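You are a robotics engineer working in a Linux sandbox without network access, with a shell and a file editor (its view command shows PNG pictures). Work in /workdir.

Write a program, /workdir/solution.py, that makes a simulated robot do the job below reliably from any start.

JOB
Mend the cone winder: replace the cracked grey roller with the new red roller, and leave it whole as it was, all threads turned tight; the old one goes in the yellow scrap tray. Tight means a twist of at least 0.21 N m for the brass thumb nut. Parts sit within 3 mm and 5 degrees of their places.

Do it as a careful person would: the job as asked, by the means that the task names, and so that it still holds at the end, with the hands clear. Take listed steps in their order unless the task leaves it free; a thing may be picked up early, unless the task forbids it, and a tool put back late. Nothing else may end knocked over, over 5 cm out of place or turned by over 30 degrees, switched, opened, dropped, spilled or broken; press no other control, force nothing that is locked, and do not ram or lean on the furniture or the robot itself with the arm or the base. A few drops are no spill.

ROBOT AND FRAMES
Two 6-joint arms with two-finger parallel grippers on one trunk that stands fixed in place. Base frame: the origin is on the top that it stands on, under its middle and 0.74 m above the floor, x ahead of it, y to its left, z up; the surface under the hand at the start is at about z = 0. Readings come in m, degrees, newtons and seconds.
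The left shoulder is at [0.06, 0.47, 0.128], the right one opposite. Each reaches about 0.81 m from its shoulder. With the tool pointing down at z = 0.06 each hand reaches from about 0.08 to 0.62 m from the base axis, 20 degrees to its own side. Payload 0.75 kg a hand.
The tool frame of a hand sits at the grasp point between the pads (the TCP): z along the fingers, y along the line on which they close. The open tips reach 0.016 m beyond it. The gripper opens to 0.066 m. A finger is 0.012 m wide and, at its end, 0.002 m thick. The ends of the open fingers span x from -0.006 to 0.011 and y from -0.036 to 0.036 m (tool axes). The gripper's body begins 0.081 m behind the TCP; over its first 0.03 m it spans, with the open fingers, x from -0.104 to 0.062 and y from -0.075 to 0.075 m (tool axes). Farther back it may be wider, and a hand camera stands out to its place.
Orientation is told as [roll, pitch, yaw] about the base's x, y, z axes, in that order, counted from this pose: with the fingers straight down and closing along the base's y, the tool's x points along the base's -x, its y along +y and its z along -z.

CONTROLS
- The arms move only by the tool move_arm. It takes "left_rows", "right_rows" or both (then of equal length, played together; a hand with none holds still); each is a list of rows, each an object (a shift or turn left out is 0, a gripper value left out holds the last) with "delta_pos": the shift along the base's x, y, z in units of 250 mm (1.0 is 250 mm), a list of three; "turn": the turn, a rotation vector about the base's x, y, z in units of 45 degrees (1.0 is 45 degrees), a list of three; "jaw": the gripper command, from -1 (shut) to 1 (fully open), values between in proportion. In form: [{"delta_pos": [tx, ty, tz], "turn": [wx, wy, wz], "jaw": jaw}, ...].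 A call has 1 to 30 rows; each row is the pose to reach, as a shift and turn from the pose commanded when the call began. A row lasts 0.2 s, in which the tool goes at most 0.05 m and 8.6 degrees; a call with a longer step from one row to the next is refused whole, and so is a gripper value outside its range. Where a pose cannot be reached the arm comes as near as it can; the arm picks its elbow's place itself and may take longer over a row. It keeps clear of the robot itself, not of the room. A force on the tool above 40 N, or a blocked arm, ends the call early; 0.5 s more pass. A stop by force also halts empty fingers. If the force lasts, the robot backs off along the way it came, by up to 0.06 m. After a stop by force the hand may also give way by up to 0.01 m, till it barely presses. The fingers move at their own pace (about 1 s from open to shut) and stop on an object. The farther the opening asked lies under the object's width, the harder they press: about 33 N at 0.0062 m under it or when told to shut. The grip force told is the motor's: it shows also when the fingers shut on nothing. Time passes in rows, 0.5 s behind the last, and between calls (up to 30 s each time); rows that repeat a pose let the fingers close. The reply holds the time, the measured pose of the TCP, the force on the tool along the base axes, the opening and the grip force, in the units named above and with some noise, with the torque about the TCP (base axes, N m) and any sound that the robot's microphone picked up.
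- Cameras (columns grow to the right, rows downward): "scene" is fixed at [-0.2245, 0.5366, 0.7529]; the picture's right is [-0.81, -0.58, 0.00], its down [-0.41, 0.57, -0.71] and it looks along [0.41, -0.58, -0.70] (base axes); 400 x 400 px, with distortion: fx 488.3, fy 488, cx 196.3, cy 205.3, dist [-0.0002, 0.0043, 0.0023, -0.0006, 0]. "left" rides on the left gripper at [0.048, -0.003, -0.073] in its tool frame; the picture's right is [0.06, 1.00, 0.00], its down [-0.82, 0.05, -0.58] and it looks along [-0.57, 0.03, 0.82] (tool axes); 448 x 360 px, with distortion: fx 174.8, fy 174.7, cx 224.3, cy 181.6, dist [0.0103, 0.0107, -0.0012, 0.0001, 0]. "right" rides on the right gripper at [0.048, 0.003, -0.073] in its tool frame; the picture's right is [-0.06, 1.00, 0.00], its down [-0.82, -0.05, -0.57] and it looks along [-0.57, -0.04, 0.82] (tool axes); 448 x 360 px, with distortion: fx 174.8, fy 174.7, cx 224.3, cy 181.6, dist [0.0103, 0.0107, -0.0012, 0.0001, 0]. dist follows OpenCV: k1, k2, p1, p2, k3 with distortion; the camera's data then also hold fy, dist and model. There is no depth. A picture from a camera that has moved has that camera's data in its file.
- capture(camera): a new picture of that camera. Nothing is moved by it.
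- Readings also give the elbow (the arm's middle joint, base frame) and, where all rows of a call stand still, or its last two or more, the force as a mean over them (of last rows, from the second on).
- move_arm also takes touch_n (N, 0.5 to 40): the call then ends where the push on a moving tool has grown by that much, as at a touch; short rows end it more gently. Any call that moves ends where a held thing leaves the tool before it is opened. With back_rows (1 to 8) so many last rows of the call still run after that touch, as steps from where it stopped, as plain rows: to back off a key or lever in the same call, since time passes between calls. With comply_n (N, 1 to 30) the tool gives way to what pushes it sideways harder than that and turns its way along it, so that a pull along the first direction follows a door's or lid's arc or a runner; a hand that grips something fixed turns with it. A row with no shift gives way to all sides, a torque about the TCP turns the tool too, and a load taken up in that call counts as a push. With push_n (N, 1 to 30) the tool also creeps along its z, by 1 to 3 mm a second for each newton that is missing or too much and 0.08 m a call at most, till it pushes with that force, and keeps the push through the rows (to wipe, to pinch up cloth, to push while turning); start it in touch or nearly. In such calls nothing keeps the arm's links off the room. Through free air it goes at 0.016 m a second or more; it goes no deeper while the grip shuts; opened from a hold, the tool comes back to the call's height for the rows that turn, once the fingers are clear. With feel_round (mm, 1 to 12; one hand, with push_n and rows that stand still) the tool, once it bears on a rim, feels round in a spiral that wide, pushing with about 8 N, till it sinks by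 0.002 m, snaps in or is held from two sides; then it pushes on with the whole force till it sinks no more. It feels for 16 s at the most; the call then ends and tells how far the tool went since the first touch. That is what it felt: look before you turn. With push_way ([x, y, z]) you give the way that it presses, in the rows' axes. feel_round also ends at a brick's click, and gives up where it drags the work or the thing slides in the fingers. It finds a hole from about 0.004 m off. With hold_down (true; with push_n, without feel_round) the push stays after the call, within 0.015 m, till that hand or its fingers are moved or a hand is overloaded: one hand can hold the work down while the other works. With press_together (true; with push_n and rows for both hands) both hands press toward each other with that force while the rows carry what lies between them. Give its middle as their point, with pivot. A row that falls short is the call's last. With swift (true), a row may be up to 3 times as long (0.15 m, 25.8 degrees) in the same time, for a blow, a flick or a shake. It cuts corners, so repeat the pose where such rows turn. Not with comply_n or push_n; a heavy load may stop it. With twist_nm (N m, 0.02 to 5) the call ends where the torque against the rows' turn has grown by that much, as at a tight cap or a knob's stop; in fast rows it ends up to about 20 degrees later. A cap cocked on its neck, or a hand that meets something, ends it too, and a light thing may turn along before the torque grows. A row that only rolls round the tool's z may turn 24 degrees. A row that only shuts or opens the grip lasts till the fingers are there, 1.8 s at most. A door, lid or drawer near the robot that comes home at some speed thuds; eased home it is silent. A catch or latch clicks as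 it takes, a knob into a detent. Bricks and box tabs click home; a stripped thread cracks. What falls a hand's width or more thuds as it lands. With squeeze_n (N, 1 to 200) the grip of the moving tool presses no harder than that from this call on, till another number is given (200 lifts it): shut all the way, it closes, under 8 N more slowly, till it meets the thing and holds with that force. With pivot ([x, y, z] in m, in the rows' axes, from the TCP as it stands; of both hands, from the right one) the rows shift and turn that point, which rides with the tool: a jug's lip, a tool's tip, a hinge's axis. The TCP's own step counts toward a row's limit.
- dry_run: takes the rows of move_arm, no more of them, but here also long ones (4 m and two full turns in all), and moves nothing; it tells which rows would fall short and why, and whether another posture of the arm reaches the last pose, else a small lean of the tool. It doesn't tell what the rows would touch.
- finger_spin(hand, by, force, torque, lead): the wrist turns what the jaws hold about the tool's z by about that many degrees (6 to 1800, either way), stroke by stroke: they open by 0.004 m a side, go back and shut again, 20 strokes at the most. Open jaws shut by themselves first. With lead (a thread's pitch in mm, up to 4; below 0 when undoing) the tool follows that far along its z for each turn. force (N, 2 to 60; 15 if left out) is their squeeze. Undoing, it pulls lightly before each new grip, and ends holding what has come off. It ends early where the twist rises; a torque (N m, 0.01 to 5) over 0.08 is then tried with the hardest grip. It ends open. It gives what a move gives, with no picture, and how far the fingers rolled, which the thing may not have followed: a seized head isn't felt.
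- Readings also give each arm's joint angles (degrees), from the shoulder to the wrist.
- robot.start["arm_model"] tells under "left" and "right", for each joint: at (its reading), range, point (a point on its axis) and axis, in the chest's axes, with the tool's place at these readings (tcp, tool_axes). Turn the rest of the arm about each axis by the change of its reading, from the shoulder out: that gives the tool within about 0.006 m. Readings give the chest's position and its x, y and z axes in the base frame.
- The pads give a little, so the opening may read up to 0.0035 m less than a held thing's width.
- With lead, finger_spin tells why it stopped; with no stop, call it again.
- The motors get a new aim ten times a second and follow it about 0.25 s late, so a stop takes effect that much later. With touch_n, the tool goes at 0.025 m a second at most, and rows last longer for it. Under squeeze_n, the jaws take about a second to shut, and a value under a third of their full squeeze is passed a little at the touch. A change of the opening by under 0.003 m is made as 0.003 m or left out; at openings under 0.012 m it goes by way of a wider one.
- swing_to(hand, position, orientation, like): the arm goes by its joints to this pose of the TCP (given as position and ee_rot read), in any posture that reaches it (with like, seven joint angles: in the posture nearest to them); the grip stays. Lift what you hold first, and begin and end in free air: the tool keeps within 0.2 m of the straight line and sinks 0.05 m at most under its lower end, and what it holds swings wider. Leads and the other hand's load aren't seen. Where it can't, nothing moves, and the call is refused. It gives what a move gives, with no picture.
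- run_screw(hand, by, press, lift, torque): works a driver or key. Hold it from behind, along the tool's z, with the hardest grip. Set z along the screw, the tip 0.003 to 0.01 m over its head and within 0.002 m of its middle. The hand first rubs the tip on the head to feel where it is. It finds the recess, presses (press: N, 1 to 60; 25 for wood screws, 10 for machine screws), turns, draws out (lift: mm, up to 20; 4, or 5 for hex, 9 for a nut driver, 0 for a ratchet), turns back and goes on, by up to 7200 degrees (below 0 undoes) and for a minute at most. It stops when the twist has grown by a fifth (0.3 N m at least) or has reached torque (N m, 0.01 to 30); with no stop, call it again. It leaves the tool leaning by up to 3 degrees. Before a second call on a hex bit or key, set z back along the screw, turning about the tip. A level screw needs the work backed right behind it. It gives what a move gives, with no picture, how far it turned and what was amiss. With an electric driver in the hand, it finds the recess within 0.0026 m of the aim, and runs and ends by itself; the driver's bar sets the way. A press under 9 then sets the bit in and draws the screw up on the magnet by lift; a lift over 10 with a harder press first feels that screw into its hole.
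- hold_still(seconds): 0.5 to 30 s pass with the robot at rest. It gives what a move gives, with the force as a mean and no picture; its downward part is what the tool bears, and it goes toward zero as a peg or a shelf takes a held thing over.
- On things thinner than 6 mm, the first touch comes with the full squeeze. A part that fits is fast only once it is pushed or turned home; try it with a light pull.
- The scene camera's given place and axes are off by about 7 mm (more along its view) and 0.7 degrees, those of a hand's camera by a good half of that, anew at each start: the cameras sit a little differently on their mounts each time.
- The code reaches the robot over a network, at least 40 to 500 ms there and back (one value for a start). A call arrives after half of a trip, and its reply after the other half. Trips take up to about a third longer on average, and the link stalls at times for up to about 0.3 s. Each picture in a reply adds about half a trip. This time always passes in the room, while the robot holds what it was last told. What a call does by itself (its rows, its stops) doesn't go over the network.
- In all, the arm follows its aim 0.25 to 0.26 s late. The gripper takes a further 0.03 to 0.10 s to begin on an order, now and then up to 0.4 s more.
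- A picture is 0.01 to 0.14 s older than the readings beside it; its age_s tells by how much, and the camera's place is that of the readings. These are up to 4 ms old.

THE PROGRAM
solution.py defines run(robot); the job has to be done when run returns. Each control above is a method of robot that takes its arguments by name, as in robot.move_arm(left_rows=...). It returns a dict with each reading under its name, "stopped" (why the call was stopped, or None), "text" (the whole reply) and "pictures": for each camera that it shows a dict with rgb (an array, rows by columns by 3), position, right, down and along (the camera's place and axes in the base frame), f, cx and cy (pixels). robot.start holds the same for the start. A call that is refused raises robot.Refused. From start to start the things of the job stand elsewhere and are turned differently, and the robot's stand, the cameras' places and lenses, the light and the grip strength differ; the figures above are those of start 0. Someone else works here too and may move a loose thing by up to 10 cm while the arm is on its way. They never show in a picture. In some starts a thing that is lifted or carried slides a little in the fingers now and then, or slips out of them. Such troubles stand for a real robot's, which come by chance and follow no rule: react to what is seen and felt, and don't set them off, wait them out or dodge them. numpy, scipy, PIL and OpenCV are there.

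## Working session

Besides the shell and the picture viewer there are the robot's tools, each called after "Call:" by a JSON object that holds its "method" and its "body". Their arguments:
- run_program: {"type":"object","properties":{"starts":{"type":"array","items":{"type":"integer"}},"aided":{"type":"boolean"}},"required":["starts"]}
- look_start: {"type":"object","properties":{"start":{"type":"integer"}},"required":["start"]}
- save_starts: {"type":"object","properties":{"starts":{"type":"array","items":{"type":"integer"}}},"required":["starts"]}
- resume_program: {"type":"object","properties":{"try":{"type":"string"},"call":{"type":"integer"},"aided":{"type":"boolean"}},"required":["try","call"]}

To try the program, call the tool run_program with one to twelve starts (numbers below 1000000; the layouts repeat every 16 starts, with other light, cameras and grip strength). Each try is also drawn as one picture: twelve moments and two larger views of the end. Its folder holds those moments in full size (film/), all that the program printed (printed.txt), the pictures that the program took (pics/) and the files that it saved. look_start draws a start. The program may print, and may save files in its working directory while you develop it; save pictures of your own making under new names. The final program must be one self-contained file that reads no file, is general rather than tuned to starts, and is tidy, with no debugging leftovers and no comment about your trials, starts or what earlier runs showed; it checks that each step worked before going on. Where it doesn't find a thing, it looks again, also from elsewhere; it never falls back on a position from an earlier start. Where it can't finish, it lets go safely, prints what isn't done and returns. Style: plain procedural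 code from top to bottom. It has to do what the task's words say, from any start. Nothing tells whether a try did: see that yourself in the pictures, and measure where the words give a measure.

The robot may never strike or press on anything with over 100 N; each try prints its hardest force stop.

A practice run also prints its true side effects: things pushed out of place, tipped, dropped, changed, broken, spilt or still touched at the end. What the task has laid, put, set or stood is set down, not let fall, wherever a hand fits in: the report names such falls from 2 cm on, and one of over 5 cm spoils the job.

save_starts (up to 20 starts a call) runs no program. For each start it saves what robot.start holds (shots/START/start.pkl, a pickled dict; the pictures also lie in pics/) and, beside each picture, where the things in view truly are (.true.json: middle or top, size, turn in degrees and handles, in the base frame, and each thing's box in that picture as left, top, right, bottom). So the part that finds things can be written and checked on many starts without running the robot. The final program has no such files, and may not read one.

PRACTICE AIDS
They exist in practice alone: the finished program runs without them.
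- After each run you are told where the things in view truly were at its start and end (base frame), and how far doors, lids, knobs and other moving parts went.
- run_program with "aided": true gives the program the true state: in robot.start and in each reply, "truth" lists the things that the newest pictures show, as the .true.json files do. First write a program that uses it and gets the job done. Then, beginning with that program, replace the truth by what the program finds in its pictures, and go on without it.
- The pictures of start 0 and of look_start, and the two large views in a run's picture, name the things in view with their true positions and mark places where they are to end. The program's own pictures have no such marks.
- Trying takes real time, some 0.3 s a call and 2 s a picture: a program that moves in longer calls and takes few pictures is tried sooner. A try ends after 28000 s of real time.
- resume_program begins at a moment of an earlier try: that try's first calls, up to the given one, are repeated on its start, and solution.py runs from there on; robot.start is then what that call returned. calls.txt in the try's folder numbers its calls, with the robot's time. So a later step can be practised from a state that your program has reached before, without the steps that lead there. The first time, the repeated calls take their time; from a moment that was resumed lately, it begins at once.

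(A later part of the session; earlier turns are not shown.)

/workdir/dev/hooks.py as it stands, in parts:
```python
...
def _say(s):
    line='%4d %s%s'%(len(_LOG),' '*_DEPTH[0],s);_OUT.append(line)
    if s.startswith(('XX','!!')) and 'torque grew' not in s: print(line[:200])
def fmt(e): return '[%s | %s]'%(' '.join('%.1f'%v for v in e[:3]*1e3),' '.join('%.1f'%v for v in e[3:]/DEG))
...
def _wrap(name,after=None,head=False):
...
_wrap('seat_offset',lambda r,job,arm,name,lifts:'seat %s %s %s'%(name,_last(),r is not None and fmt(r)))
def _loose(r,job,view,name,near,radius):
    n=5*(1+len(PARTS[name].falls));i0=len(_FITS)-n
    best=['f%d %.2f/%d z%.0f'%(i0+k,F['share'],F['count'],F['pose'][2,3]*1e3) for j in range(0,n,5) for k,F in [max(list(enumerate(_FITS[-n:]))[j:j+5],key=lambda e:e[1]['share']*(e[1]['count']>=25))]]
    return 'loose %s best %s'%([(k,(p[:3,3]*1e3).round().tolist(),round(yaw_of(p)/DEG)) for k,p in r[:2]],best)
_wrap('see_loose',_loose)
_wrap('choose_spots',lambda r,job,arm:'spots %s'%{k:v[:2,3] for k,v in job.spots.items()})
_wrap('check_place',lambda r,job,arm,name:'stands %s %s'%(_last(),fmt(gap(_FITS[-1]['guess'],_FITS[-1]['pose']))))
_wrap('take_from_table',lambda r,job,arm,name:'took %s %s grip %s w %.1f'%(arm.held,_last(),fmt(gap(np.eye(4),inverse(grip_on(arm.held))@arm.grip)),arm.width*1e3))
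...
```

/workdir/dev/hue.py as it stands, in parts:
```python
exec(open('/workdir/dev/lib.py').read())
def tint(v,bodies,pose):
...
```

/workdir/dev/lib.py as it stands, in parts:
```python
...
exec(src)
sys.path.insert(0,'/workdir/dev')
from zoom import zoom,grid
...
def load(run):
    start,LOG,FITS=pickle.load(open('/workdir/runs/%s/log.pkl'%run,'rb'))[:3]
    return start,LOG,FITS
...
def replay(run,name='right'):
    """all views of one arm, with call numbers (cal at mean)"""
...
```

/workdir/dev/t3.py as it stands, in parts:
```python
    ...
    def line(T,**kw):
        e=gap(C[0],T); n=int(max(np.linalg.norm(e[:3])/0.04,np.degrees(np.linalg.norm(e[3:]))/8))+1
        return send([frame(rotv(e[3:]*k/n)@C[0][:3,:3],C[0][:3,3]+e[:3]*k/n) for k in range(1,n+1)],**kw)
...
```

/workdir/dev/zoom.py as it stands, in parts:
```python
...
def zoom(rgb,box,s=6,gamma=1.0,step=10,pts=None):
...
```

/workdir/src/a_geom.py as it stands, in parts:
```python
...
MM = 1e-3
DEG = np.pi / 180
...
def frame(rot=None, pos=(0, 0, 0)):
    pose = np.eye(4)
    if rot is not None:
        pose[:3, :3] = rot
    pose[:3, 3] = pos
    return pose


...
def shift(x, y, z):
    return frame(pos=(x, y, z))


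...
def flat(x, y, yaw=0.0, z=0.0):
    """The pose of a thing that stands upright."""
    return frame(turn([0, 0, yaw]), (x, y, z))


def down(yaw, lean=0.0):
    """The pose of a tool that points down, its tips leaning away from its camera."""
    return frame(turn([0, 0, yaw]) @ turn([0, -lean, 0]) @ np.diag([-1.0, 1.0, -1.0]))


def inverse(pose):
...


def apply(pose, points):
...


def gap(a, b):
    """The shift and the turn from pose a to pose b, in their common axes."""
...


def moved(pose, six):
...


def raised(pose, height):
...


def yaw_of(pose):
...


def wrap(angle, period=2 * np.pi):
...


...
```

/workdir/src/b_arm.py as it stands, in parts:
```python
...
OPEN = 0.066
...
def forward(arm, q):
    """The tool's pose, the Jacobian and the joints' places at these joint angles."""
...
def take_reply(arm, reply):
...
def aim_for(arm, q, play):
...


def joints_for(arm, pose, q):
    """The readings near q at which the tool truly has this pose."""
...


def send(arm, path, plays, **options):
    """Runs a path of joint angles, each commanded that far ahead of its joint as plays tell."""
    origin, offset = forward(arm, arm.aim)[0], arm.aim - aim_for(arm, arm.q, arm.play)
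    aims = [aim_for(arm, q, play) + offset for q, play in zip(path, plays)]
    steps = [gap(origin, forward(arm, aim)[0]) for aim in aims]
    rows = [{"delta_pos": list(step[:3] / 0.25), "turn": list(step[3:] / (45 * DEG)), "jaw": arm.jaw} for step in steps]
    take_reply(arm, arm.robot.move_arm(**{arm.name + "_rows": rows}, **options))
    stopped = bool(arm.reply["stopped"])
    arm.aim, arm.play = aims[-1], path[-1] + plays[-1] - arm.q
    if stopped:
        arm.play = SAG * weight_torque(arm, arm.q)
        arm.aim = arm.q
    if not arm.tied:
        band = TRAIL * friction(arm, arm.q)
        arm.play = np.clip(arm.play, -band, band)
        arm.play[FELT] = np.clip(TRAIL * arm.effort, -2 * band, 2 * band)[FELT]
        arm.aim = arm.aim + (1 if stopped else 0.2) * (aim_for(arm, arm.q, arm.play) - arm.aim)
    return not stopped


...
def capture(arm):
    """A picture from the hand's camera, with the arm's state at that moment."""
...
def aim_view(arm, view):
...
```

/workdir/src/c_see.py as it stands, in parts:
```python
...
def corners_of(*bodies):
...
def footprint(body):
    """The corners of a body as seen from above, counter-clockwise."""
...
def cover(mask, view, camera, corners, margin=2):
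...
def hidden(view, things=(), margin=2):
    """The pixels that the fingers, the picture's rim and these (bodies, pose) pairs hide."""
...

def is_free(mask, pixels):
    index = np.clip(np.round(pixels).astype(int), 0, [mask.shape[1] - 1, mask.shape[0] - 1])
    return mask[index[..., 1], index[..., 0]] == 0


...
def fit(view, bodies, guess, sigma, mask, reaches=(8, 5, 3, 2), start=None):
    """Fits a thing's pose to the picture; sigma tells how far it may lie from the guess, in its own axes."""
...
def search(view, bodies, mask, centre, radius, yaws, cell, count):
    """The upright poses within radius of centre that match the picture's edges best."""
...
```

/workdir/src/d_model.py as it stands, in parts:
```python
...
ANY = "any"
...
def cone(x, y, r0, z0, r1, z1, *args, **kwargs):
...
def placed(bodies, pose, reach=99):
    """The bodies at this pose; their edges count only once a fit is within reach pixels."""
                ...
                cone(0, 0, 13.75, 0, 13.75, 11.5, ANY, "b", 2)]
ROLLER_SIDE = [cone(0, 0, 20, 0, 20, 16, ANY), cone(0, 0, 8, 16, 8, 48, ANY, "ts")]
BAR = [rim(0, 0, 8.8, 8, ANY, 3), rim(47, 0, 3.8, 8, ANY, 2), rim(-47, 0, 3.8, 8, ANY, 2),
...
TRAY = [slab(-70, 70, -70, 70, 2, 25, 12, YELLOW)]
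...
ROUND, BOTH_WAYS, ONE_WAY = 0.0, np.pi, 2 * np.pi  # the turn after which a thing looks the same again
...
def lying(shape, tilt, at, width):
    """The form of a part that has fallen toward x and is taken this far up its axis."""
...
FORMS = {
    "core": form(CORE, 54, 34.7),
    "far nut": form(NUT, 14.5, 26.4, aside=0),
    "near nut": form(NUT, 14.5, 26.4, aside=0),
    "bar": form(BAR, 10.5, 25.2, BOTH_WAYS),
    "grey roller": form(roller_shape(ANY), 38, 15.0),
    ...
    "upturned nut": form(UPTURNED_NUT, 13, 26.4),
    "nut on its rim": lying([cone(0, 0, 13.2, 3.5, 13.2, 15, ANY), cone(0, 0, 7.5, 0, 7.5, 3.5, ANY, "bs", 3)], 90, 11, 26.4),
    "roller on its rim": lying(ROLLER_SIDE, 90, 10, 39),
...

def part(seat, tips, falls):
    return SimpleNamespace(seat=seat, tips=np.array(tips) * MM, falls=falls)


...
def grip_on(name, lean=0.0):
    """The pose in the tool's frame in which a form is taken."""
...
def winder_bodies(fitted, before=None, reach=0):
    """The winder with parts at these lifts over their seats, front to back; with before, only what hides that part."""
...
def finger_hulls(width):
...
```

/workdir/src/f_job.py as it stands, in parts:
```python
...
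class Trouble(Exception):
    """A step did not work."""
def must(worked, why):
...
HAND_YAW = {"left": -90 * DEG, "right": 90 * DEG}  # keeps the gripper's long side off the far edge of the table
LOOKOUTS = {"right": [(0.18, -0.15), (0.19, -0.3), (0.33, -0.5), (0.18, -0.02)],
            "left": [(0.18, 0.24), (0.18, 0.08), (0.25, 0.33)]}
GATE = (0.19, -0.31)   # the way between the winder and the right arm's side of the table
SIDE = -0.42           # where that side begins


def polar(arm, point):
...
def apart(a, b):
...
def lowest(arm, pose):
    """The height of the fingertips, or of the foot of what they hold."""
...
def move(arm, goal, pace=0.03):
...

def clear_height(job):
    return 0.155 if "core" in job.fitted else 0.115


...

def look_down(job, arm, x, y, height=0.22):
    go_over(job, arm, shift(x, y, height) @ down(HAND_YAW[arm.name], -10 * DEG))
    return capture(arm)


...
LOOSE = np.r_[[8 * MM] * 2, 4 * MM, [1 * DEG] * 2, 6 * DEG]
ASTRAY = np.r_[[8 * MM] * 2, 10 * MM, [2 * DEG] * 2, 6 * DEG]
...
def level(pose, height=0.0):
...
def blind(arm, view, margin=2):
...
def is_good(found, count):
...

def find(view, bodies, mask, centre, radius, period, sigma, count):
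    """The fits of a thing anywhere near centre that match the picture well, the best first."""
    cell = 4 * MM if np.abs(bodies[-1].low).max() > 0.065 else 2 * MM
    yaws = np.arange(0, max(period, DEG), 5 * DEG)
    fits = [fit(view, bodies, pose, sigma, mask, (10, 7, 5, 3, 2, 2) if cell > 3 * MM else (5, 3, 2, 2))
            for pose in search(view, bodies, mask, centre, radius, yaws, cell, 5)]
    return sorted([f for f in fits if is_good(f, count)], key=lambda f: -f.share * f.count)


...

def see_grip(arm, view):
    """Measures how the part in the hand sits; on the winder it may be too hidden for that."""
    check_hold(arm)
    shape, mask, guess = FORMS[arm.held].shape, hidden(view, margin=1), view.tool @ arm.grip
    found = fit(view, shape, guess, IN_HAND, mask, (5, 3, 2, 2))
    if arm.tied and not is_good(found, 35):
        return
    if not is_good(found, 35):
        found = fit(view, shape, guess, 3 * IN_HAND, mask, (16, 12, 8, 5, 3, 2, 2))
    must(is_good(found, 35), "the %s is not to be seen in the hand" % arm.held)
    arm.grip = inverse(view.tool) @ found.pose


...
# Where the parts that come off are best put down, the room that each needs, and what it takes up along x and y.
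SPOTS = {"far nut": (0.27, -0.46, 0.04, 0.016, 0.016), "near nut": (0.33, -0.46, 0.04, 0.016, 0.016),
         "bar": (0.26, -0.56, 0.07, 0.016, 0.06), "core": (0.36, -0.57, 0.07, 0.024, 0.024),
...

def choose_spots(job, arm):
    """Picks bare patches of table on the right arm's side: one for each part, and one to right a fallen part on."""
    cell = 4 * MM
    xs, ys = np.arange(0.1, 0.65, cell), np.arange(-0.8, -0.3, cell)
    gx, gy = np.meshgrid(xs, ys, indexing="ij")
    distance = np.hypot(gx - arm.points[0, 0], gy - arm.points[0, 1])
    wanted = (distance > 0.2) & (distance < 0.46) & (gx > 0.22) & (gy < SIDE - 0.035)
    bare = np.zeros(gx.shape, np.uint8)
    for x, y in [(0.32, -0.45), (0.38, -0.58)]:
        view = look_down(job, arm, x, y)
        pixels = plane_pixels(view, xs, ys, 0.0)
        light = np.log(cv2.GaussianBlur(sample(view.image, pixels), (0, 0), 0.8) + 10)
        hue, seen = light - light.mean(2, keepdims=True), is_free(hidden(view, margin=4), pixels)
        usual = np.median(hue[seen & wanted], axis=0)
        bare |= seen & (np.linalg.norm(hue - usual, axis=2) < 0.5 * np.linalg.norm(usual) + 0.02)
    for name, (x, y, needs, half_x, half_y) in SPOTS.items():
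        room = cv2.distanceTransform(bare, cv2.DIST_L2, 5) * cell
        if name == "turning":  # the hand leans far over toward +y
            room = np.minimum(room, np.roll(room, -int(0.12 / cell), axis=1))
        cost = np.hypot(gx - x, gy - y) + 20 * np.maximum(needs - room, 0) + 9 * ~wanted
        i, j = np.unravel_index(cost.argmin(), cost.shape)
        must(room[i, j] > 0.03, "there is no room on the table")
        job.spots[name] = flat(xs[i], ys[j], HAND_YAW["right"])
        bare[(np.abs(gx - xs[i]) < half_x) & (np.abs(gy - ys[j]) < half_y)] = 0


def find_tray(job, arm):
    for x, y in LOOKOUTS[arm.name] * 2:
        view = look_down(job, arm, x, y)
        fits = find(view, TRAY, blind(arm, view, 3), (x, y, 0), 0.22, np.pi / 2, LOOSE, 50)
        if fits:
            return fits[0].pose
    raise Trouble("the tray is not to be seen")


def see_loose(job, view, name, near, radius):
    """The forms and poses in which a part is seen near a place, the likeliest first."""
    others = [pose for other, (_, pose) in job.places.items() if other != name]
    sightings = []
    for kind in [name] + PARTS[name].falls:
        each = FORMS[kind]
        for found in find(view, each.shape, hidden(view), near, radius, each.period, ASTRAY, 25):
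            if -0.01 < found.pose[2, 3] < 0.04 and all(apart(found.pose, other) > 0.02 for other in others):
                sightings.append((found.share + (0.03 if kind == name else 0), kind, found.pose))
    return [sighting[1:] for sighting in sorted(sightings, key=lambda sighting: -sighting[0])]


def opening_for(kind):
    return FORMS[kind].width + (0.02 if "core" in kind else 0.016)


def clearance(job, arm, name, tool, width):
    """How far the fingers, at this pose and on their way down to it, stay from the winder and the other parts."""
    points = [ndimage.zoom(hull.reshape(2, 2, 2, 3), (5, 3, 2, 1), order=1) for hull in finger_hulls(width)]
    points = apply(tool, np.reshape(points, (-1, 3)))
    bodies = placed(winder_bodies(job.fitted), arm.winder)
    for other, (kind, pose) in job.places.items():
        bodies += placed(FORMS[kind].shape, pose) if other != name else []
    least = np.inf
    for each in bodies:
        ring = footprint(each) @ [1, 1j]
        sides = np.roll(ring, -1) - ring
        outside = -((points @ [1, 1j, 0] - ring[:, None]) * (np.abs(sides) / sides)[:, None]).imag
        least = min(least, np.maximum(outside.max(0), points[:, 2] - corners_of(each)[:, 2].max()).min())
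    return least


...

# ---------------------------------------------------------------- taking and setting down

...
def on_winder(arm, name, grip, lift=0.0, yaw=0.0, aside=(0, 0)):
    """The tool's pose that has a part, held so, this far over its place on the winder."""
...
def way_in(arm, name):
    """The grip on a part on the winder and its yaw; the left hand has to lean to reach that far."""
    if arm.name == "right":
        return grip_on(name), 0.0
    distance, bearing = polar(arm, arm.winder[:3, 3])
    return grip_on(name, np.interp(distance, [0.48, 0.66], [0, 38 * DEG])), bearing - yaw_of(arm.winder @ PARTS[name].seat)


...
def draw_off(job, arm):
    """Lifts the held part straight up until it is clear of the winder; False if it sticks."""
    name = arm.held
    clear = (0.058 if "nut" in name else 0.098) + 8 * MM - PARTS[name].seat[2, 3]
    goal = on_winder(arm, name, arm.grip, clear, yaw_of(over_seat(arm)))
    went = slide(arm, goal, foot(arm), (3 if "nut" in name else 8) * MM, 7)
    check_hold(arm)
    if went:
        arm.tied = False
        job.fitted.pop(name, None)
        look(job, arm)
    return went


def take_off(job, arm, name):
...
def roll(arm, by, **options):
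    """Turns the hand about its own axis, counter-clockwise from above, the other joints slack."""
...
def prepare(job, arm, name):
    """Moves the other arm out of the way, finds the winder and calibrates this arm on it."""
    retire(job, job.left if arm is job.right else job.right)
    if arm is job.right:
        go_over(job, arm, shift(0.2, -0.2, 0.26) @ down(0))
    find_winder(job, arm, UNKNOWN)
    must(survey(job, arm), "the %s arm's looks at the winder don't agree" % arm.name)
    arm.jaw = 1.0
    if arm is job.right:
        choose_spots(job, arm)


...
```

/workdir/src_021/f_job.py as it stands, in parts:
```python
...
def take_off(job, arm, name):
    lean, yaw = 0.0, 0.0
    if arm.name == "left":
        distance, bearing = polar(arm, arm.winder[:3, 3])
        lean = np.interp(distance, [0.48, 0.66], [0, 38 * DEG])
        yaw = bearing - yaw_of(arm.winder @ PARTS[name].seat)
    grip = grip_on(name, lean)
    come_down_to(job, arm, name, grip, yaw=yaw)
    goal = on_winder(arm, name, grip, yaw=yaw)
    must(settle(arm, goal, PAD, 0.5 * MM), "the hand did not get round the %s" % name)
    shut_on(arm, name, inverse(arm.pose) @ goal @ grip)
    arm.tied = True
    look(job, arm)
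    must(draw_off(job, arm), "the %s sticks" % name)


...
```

```bash
cd /workdir && cat > dev/ed.py <<'EOF'
def sub(path, old, new, count=1):
    s=open('/workdir/src/'+path).read()
    assert s.count(old)==count, (path, old, s.count(old))
    open('/workdir/src/'+path,'w').write(s.replace(old,new))
def between(path, a, b, new):
    s=open('/workdir/src/'+path).read()
    assert s.count(a)==1, (a, s.count(a))
    i=s.index(a); j=s.index(b,i+1)
    open('/workdir/src/'+path,'w').write(s[:i]+new+s[j:])
EOF
python3 - <<'EOF'
import sys; sys.path.insert(0,'/workdir/dev')
from ed import *
sub('b_arm.py','''def send(arm, path''','''def rows_for(arm, aims):
    origin = forward(arm, arm.aim)[0]
    steps = [gap(origin, forward(arm, aim)[0]) for aim in aims]
    return {arm.name + "_rows": [{"delta_pos": list(step[:3] / 0.25), "turn": list(step[3:] / (45 * DEG)),
                                  "jaw": arm.jaw} for step in steps]}


def reaches(arm, *poses):
    """Whether the arm gets through these poses without meeting the robot itself."""
    return "short" not in arm.robot.dry_run(**rows_for(arm, [joints_for(arm, pose, arm.q) for pose in poses]))["text"]


def send(arm, path''')
between('b_arm.py','    origin, offset = forward(arm, arm.aim)[0], arm.aim - aim_for','    stopped = bool','''    offset = arm.aim - aim_for(arm, arm.q, arm.play)
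    aims = [aim_for(arm, q, play) + offset for q, play in zip(path, plays)]
    take_reply(arm, arm.robot.move_arm(**rows_for(arm, aims), **options))
''')
sub('c_see.py','''def is_free(mask''','''def of_hue(view, hue):
    """The pixels that have this hue: the logarithms of red over green and of green over blue."""
    light = np.log(cv2.GaussianBlur(view.image, (0, 0), 0.7) + 10)
    return np.linalg.norm(light[..., :2] - light[..., 1:] - hue, axis=2) < 0.15 + 0.15 * np.hypot(*hue)


def filled_share(view, bodies, pose, mask, pixels):
    """How much of what shows of the bodies is made up of these pixels."""
    inside = np.zeros_like(mask)
    for body in bodies:
        cover(inside, view, view.camera, apply(pose, corners_of(body)), 0)
    inside = inside > mask
    return (inside & pixels).sum() / max(inside.sum(), 1)


def is_free(mask''')
between('d_model.py','def part(seat','PAD = (','''def part(seat, tips, hue, falls):
    return SimpleNamespace(seat=seat, tips=np.array(tips) * MM, hue=hue, falls=falls)


# Each part: its foot's place on the winder (turned as the hand comes), the heights of the tips that it has to pass on
# its way down, its hue, and the forms that it may have after a fall.
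PARTS = {
    "core": part(flat(0, 0, 180 * DEG, 0.056), [98, 66], (0.05, 0.08), ["lying core"]),
    "far nut": part(flat(0, 0.047, 90 * DEG, 0.048), [58], (0.31, 1.0), ["upturned nut", "nut on its rim"]),
    "near nut": part(flat(0, -0.047, 90 * DEG, 0.048), [58], (0.31, 1.0), ["upturned nut", "nut on its rim"]),
    "bar": part(flat(0, 0, 90 * DEG, 0.040), [66, 58], (0.05, 0.06), []),
    "grey roller": part(flat(0, 0, 180 * DEG, 0.018), [98], (0.08, 0.12), ["roller on its rim", "lying roller"]),
    "red roller": part(flat(0, 0, 180 * DEG, 0.018), [98], (1.0, 0.25), ["roller on its rim", "lying roller"]),
}
''')
sub('d_model.py','''lying([cone(0, 0, 13.2, 3.5, 13.2, 15, ANY), cone(0, 0, 7.5, 0, 7.5, 3.5, ANY, "bs", 3)], 90''','lying(NUT_SIDE, 90')
sub('d_model.py','ROLLER_SIDE = [','''NUT_SIDE = [cone(0, 0, 13.2, 3.5, 13.2, 15, ANY), cone(0, 0, 7.5, 0, 7.5, 3.5, ANY, "bs", 3)]
ROLLER_SIDE = [''')

F='f_job.py'
sub(F,'''SIDE = -0.42           # where that side begins
''','''SIDE = -0.42           # where that side begins
FAR = 0.31             # where the free table ends behind the winder
''')
between(F,'def clear_height','def look_down','''def hand_points(width):
    """Points all over the two fingers, in the tool's frame."""
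    hulls = [hull.reshape(2, 2, 2, 3) for hull in finger_hulls(width)]
    return np.reshape([ndimage.zoom(hull, (4, 2.5, 1.5, 1), order=1) for hull in hulls], (-1, 3))


def headroom(job, arm, points, margin, but=None):
    """How far the points lie above the winder and the loose parts, where they come within margin of them."""
    bodies = [] if arm.winder is None else placed(winder_bodies(job.fitted), arm.winder)
    for name, (kind, pose) in job.places.items():
        bodies += [] if name == but else placed(FORMS[kind].shape, pose)
    least = np.inf
    for each in bodies:
        ring = footprint(each) @ [1, 1j]
        sides = np.roll(ring, -1) - ring
        outside = -((points @ [1, 1j, 0] - ring[:, None]) * (np.abs(sides) / sides)[:, None]).imag
        least = min(least, points[outside.max(0) < margin, 2].min(initial=np.inf) - corners_of(each)[:, 2].max())
    return least


def at_height(arm, pose, height):
    return raised(pose, height - lowest(arm, pose))


def clear_height(job, arm, a, b):
    """The height at which the hand, and what it holds, clear everything on the way from a to b."""
    points = hand_points(max(arm.width, (arm.jaw + 1) * OPEN / 2))[::2]
    if arm.held:
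        points = np.r_[points, apply(arm.grip, corners_of(*FORMS[arm.held].shape))[::2]]
    way = gap(a, b)
    parts = np.linspace(0, 1, int(np.hypot(*way[:2]) / 0.025 + np.linalg.norm(way[3:]) / (20 * DEG)) + 2)
    swept = np.vstack([apply(at_height(arm, moved(a, way * u), 0), points) for u in parts])
    return max(0.012 - headroom(job, arm, swept, 0.02), 0.07 if arm.held else 0.1)


def go_over(job, arm, goal):
    """Goes to the goal, or above it where it lies low; a part is carried no higher than it has to be."""
    stops = [arm.pose, goal]
    if arm.name == "right" and (arm.pose[1, 3] < SIDE) != (goal[1, 3] < SIDE):
        stops.insert(1, shift(*GATE, min(goal[2, 3], arm.pose[2, 3])) @ down(HAND_YAW["right"]))
    for k in reversed(range(1, len(stops))):
        a, b = stops[k - 1:k + 1]
        if abs(yaw_of(a) - yaw_of(b)) > 150 * DEG:  # the wrist can't roll right round
            stops.insert(k, shift(*(a + b)[:3, 3] / 2) @ down((yaw_of(a) + yaw_of(b)) / 2))
    heights = [clear_height(job, arm, a, b) for a, b in zip(stops, stops[1:])]
    if heights[0] > lowest(arm, arm.pose) + 5 * MM:
        move(arm, at_height(arm, arm.pose, heights[0]), 0.015)
    for k, stop in enumerate(stops[1:]):
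        move(arm, at_height(arm, stop, max(lowest(arm, stop), *heights[k:k + 2])))


''')
between(F,'def find(view','def see_grip','''def find(view, bodies, mask, centre, radius, period, sigma, ignored=None):
    """The fits of a thing anywhere near centre, the best first; ignored pixels start no fit."""
    cell = 4 * MM if np.abs(bodies[-1].low).max() > 0.065 else 2 * MM
    yaws = np.arange(0, max(period, DEG), 5 * DEG)
    poses = search(view, bodies, mask if ignored is None else mask | ignored, centre, radius, yaws, cell, 5)
    fits = [fit(view, bodies, pose, sigma, mask, (10, 7, 5, 3, 2, 2) if cell > 3 * MM else (5, 3, 2, 2))
            for pose in poses]
    return sorted(fits, key=lambda f: -f.share * f.count)


def find_winder(job, arm, sigma):
    for x, y in LOOKOUTS[arm.name][::3] * 2 if arm.name == "right" else [(0.18, 0.08), (0.2, 0.15)] * 2:
        view = look_down(job, arm, x, y, 0.25)
        found = find(view, winder_bodies(job.fitted), blind(arm, view, 6), (x, y, 0), 0.3, ONE_WAY, sigma)[0]
        if is_good(found, 80):
            arm.winder = level(found.pose)
            return
    raise Trouble("the winder is not to be seen")


''')
between(F,'SPOTS = {','def choose_spots','''SPOTS = {"far nut": (0.29, -0.46, 0.04, 0.016, 0.016), "near nut": (0.345, -0.46, 0.035, 0.016, 0.016),
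         "bar": (0.3, -0.59, 0.07, 0.016, 0.06), "core": (0.385, -0.56, 0.065, 0.024, 0.024),
         "turning": (0.495, -0.61, 0.085, 0, 0)}


''')
sub(F,'(distance < 0.46)','(distance < 0.48)')
sub(F,'[(0.32, -0.45), (0.38, -0.58)]','[(0.32, -0.45), (0.4, -0.58)]')
between(F,'def find_tray','# ---------------------------------------------------------------- taking and setting down','''def find_tray(job, arm):
    for x, y in LOOKOUTS[arm.name] * 2:
        view = look_down(job, arm, x, y)
        found = find(view, TRAY, blind(arm, view, 3), (x, y, 0), 0.22, np.pi / 2, LOOSE)[0]
        if is_good(found, 50):
            return found.pose
    raise Trouble("the tray is not to be seen")


def see_loose(job, view, name, near, radius, share, count):
    """The forms and poses in which a part shows near a place, with that share of its edges; the likeliest first."""
    others = [pose for other, (_, pose) in job.places.items() if other != name]
    mask, hued = hidden(view), of_hue(view, PARTS[name].hue)
    ignored = 1 - cv2.dilate(np.uint8(hued), np.ones((9, 9)))
    sightings = []
    for kind in [name] + PARTS[name].falls:
        each = FORMS[kind]
        for found in find(view, each.shape, mask, near, radius, each.period, ASTRAY, ignored):
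            x, y, z = found.pose[:3, 3]
            filled = filled_share(view, each.shape, found.pose, mask, hued)
            if (found.share > share and found.count >= count and filled > 0.4 and -0.012 < z < 0.04
                    and (x < FAR or y < SIDE) and all(apart(found.pose, other) > 0.02 for other in others)):
                sightings.append((found.share + 0.3 * filled + 0.03 * (kind == name), kind, found.pose))
    return [sighting[1:] for sighting in sorted(sightings, key=lambda sighting: -sighting[0])]


def opening_for(kind):
    return FORMS[kind].width + (0.02 if "core" in kind else 0.016)


def reach_for(job, arm, name, kind, pose):
    """The tool's pose that takes a loose part from above with room for the hand; None if there is none."""
    each, usual = FORMS[kind], HAND_YAW[arm.name]
    middle = usual * 2 / 3  # of the yaws that the wrist reaches all over this side
    turns = sorted(np.arange(-90, 90, 15) * DEG, key=lambda by: abs(middle + by - usual))
    points = hand_points(opening_for(kind))
    for margin in (4 * MM, 0):
        for by in turns if each.period == ROUND else [wrap(yaw_of(pose) - middle, np.pi)]:
            goal = flat(*apply(pose, [0, 0, each.hold])[:2], middle + by, pose[2, 3]) @ inverse(grip_on(kind))
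            if (headroom(job, arm, apply(goal, points), margin, name) > -4 * MM
                    and reaches(arm, raised(goal, 0.09), goal)):
                return goal
    return None


def close_in(job, arm, name, pose):
    """Comes down over a place, looking closer and closer; gives the form and pose of the part there, or None."""
    arm.jaw = 1.0
    view = look_down(job, arm, *pose[:2, 3], 0.13)
    for above in (0.06, 0.03, None):
        sightings = see_loose(job, view, name, pose[:3, 3], 0.024, 0.6, 25)
        if not sightings or above is None:
            return sightings[0] if sightings else None
        kind, pose = sightings[0]
        goal = reach_for(job, arm, name, kind, pose)
        if goal is None:
            return None
        arm.jaw = 2 * opening_for(kind) / OPEN - 1
        if apart(goal, arm.pose) > 0.01 or abs(yaw_of(goal) - yaw_of(arm.pose)) > 10 * DEG:
            go_over(job, arm, goal)
        move(arm, raised(goal, above))
        view = capture(arm)


def locate(job, arm, name):
    """Looks for a loose part where it was last, then from all over this arm's side, and ends close above it."""
    last = job.places.pop(name)[1]
    sighting, tried = close_in(job, arm, name, last), []
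    lookouts = sorted(LOOKOUTS[arm.name] + [tuple(last[:2, 3])], key=lambda at: np.hypot(*(at - last[:2, 3])))
    while lookouts and not sighting:
        x, y = lookouts.pop(0)
        arm.jaw = 1.0
        for _, pose in see_loose(job, look_down(job, arm, x, y, 0.2), name, (x, y, 0.0), 0.22, 0.4, 10)[:4]:
            if not sighting and all(apart(pose, other) > 0.02 for other in tried):
                tried.append(pose)
                sighting = close_in(job, arm, name, pose)
    job.places[name] = sighting or (name, last)
    must(sighting, "the %s is not to be seen within reach" % name)
    return sighting


''')
sub(F,'''    if arm is job.right:
        choose_spots(job, arm)
''','''    if arm is job.right:
        find_spare(job, arm, "red roller")
        choose_spots(job, arm)
''')
sub(F,'''def opening_for(kind)''','''def find_spare(job, arm, name):
    for x, y in LOOKOUTS[arm.name][1:] + LOOKOUTS[arm.name]:
        sightings = see_loose(job, look_down(job, arm, x, y, 0.2), name, (x, y, 0.0), 0.22, 0.5, 20)
        if sightings:
            job.places[name] = sightings[0]
            return
    raise Trouble("the %s is not to be seen" % name)


def opening_for(kind)''')
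sub(F,'''    last = job.places.pop(name)[1]
''','''    last = job.places[name][1]
''')
sub(F,'''    job.places[name] = sighting or (name, last)
    must(sighting, "the %s is not to be seen within reach" % name)
''','''    must(sighting, "the %s is not to be seen within reach" % name)
    job.places[name] = sighting
''')
sub(F,'''        job.fitted.pop(name, None)
        if offset is not None:
            job.places.pop(name, None)
''','''        job.fitted.pop(name, None)
        job.places.setdefault(name, (name, level(arm.pose)))
        if offset is not None:
            del job.places[name]
''')
sub(F,'''    return grip_on(name, np.interp(distance, [0.48, 0.66], [0, 38 * DEG])), bearing - yaw_of(arm.winder @ PARTS[name].seat)''','''    lean = np.interp(distance, [0.48, 0.66], [0, 38 * DEG])
    return grip_on(name, lean), bearing - yaw_of(arm.winder @ PARTS[name].seat)''')
s=open('/workdir/dev/hooks.py').read()
s=s.replace("def _loose(r,job,view,name,near,radius):","def _loose(r,job,view,name,near,radius,*a):")
s=s.replace("_wrap('see_loose',_loose)","_wrap('see_loose',_loose)\n_wrap('reach_for',lambda r,*a:'no reach' if r is None else 'reach yaw %.0f'%(yaw_of(r)/DEG) if abs(abs(yaw_of(r))-90*DEG)>5*DEG else None)\n_wrap('go_over',lambda r,job,arm,goal:'carried at %.0f'%(1e3*lowest(arm,arm.pose)) if arm.held else None)")
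s=s.replace("if s.startswith(('XX','!!')) and 'torque grew' not in s: print(line[:200])","if s.startswith(('XX','!!')) and 'torque grew' not in s and not ('out of reach' in s and sum('out of reach' in o for o in _OUT)>3): print(line[:150])")
open('/workdir/dev/hooks.py','w').write(s)
EOF
./mk.sh && awk 'length>120{print FILENAME": "FNR}' src/*.py
cat > /tmp/t.py <<'EOF'
exec(open('/workdir/dev/lib.py').read())
import time
run='022_start9'
arm,views,LOG,F=replay(run)
L=pickle.load(open('/workdir/runs/%s/log.pkl'%run,'rb'));d=L[4];arm.cal=d['right']['cal'];arm.winder=d['right']['winder']
job=SimpleNamespace(places=d['places'],fitted=d['fitted'])
for c in (429,435,437,439,441):
    v=views[c];aim_view(arm,v);t=time.time()
    print(c,[(k,(p[:3,3]*1e3).round()) for k,p in see_loose(job,v,'near nut',(*v.tool[:2,3],0),0.22,0.4,10)],time.time()-t)
arm.held='near nut';arm.grip=grip_on('near nut');arm.width=0.025;arm.jaw=-1
for n in ('near nut','far nut'):
    t=time.time();print(clear_height(job,arm,on_winder(arm,n,arm.grip),shift(*GATE,0.1)@down(90*DEG)),time.time()-t)
EOF
python3 /tmp/t.py
```

```text
429 [('nut on its rim', array([231., 217.,   4.]))] 0.3511815071105957
435 [('upturned nut', array([67., 30.,  1.])), ('near nut', array([67., 30., -2.])), ('nut on its rim', array([135., 178.,   4.]))] 0.31864261627197266
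437 [('near nut', array([132., 195.,  -0.]))] 0.29509902000427246
439 [('nut on its rim', array([73., 18.,  5.])), ('near nut', array([69., 26.,  1.])), ('nut on its rim', array([64., 33., -7.])), ('near nut', array([67., 32., -6.]))] 0.31114983558654785
441 [] 0.30625438690185547
0.07 0.16093158721923828
0.11152887765730739 0.1067039966583252
```

```bash
cd /workdir && ls && wc -l src/*.py dev/hooks.py && cat mk.sh && cat dev/hooks.py
```

```text
__pycache__
dev
mk.sh
mont.py
pics
runs
shots
solution.py
src
src_021
start0
   95 src/a_geom.py
  264 src/b_arm.py
  236 src/c_see.py
  158 src/d_model.py
   61 src/e_cal.py
  756 src/f_job.py
  104 dev/hooks.py
 1674 total
#!/bin/bash
cat src/[a-z]_*.py "$@" dev/hooks.py > solution.py && python3 -m py_compile solution.py


# ======== development hooks (not part of the final program)
import pickle as _pickle, time as _time, traceback as _tb, copy as _copy
_LOG=[];_FITS=[];_STATES=[];_J={};_DEPTH=[0]
class _Proxy:
    def __init__(s,r): s._r=r;s.start=r.start;s.Refused=r.Refused
    def __getattr__(s,n):
        f=getattr(s._r,n)
        def g(**k):
            try: r=f(**k)
            except s._r.Refused as e:
                print('REFUSED',n,e);_LOG.append((n,k,e.args));raise
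            _LOG.append((n,k,r))
            extra=[l for l in r['text'].split('\n') if l and not l.startswith(('clock','left_','right_','chest','taken','stops so far')) and 'joints allow' not in l and 'stops so far' not in l]
            if (r.get('stopped') or extra) and n!='dry_run': _say('!! %s t=%s stopped=%s %s'%(n,r.get('clock'),r.get('stopped'),' | '.join(extra)[:300]))
            return r
        return g
np.set_printoptions(precision=2,suppress=True,linewidth=200)
_OUT=[]
def _say(s):
    line='%4d %s%s'%(len(_LOG),' '*_DEPTH[0],s);_OUT.append(line)
    if s.startswith(('XX','!!')) and 'torque grew' not in s and not ('out of reach' in s and sum('out of reach' in o for o in _OUT)>3): print(line[:150])
def fmt(e): return '[%s | %s]'%(' '.join('%.1f'%v for v in e[:3]*1e3),' '.join('%.1f'%v for v in e[3:]/DEG))
_fit=fit
def fit(view,bodies,guess,sigma,mask,*a,**k):
    f=_fit(view,bodies,guess,sigma,mask,*a,**k)
    n=[i+1 for i,l in enumerate(_LOG) if l[0]=='capture' and any(p is view.picture for p in l[2]['pictures'].values())]
    found,_=match_edges(view,bodies,f.pose,mask,2);cam=inverse(f.pose)@view.camera
    _FITS.append(dict(call=n[0] if n else 0,uv=project(view,cam,found[:,:3]),miss=edge_misses(view,cam,found),share=f.share,count=f.count,pose=f.pose,guess=guess,camera=view.camera,tool=view.tool,width=view.width,nb=len(bodies),fitted=dict(_J['job'].fitted) if _J else None,sigma=sigma))
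    return f
def _last(): F=_FITS[-1];return 'f%d %.2f/%d'%(len(_FITS)-1,F['share'],F['count'])
def _arm(a):
    r=a.reply;n=a.name
    return 'w %.1f F %s b %.1f Tz %.2f'%(a.width*1e3,np.round(r[n+'_contact_force']).astype(int),support(a),r[n+'_ft_torque'][2])
def _freeze(job):
    d={k:v for k,v in vars(job).items() if k not in('left','right')}
    for n in('left','right'): d[n]={k:v for k,v in vars(getattr(job,n)).items() if k not in('robot',)}
    return _copy.deepcopy(d)
def _wrap(name,after=None,head=False):
    if name not in globals(): return
    f=globals()[name]
    def g(*a,**k):
        if a and hasattr(a[0],'fitted'): _J['job']=a[0]
        if head:
            _say('%s %s'%(name,[x for x in a if isinstance(x,str)] or ''));_DEPTH[0]+=1
            if _J: _STATES.append((len(_LOG),name,_freeze(_J['job'])))
        try: r=f(*a,**k)
        except Trouble as t:
            if not hasattr(t,'told'): t.told=1;_say('XX %s: %s'%(name,t))
            raise
        finally:
            if head: _DEPTH[0]-=1
        if after:
            s=after(r,*a,**k)
            if s: _say(s)
        return r
    g.__name__=name;globals()[name]=g
def _look(r,job,arm,*a,**k):
    s='look %s W %s'%(_last(),fmt(np.r_[arm.winder[:3,3],Rotation.from_matrix(arm.winder[:3,:3]).as_euler('xyz')]))
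    if arm.held:
        F=_FITS[-2];s+=' held %.2f/%d grip %s seat %s'%(F['share'],F['count'],fmt(gap(np.eye(4),inverse(grip_on(arm.held))@arm.grip)),fmt(gap(np.eye(4),inverse(arm.winder@PARTS[arm.held].seat)@arm.pose@arm.grip)))
    return s
for _n in 'choose_spots screw_on lay_on_turning_spot close_in give_up take_off unscrew set_down take_from_table put_on run_down pass_tip draw_off locate retire tighten recover park scrap refit prepare'.split(): _wrap(_n,head=True)
_wrap('look',_look)
_wrap('slide',lambda r,arm,goal,point=(0,0,0),*a,**k:'slide %s %s %s'%(r,fmt(miss_at(arm.pose,goal,point)),_arm(arm)))
_wrap('settle',lambda r,arm,goal,point=(0,0,0),*a,**k:'settle %s %s'%(r,fmt(miss_at(arm.pose,goal,point))) if not r or len(a)<3 else None)
_wrap('survey',lambda r,job,arm:'survey %s %s mount %s zeros %s shares %s'%(r,arm.name,fmt(arm.cal[:6]),arm.cal[6:12]/DEG,[round(F['share'],2) for F in _FITS[-8:]]))
_wrap('seat_offset',lambda r,job,arm,name,lifts:'seat %s %s %s'%(name,_last(),r is not None and fmt(r)))
def _loose(r,job,view,name,near,radius,*a):
    n=5*(1+len(PARTS[name].falls));i0=len(_FITS)-n
    best=['f%d %.2f/%d z%.0f'%(i0+k,F['share'],F['count'],F['pose'][2,3]*1e3) for j in range(0,n,5) for k,F in [max(list(enumerate(_FITS[-n:]))[j:j+5],key=lambda e:e[1]['share']*(e[1]['count']>=25))]]
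    return 'loose %s best %s'%([(k,(p[:3,3]*1e3).round().tolist(),round(yaw_of(p)/DEG)) for k,p in r[:2]],best)
_wrap('see_loose',_loose)
_wrap('reach_for',lambda r,*a:'no reach' if r is None else 'reach yaw %.0f'%(yaw_of(r)/DEG) if abs(abs(yaw_of(r))-90*DEG)>5*DEG else None)
_wrap('go_over',lambda r,job,arm,goal:'carried at %.0f'%(1e3*lowest(arm,arm.pose)) if arm.held else None)
_wrap('choose_spots',lambda r,job,arm:'spots %s'%{k:v[:2,3] for k,v in job.spots.items()})
_wrap('check_place',lambda r,job,arm,name:'stands %s %s'%(_last(),fmt(gap(_FITS[-1]['guess'],_FITS[-1]['pose']))))
_wrap('take_from_table',lambda r,job,arm,name:'took %s %s grip %s w %.1f'%(arm.held,_last(),fmt(gap(np.eye(4),inverse(grip_on(arm.held))@arm.grip)),arm.width*1e3))
_wrap('dip',lambda r,arm,depth:'dip %.1f -> %s %s'%(depth*1e3,fmt(gap(np.eye(4),over_seat(arm))),_arm(arm)))
_wrap('nudge',lambda r,arm,goal,point=None,rise=None,**k:'step Tz %.2f w %.1f %s'%(arm.reply[arm.name+'_ft_torque'][2],arm.width*1e3,fmt(gap(np.eye(4),over_seat(arm)))) if arm.held and _STATES and _STATES[-1][1]=='tighten' else None)
def _roll(r,arm,by,**k):
    name=arm.held;rel=inverse(arm.winder@PARTS[name].seat)@arm.pose@grip_on(name)
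    if abs(by)<10*DEG: return 'step Tz %.2f w %.1f'%(arm.reply[arm.name+'_ft_torque'][2],arm.width*1e3)
    return 'roll %s %s %s'%(r,fmt(gap(np.eye(4),rel)),_arm(arm))
_wrap('roll',_roll)
STEPS=[(t,globals().get(s.__name__,s),a,b) for t,s,a,b in STEPS]
def _thaw(d,robot):
    job=SimpleNamespace(**d)
    for n in('left','right'): setattr(job,n,SimpleNamespace(robot=robot,**d[n]))
    _J['job']=job
    return job
_SENDS=[];_send=send
def send(arm,path,plays,**k):
    q0,p0=arm.q,arm.play.copy();r=_send(arm,path,plays,**k)
    _SENDS.append((len(_LOG),arm.name,q0,path[-1],p0,plays[-1],arm.q,arm.effort,arm.tied,arm.width,support(arm),arm.pose));return r
_run=run
def run(robot):
    t=_time.process_time()
    try: _run(_Proxy(robot))
    except Exception as e: print('EXC',repr(e),[(f.name,f.lineno) for f in _tb.extract_tb(e.__traceback__) if f.name!='g'])
    finally:
        open('trace.txt','w').write('\n'.join(_OUT)+'\n')
        _pickle.dump((_J.get('start',robot.start),_LOG,_FITS,_STATES,_freeze(_J['job']) if _J else None,_SENDS),open('log.pkl','wb'));print('cpu',round(_time.process_time()-t,1),'calls',len(_LOG),'pics',sum(l[0]=='capture' for l in _LOG))
```

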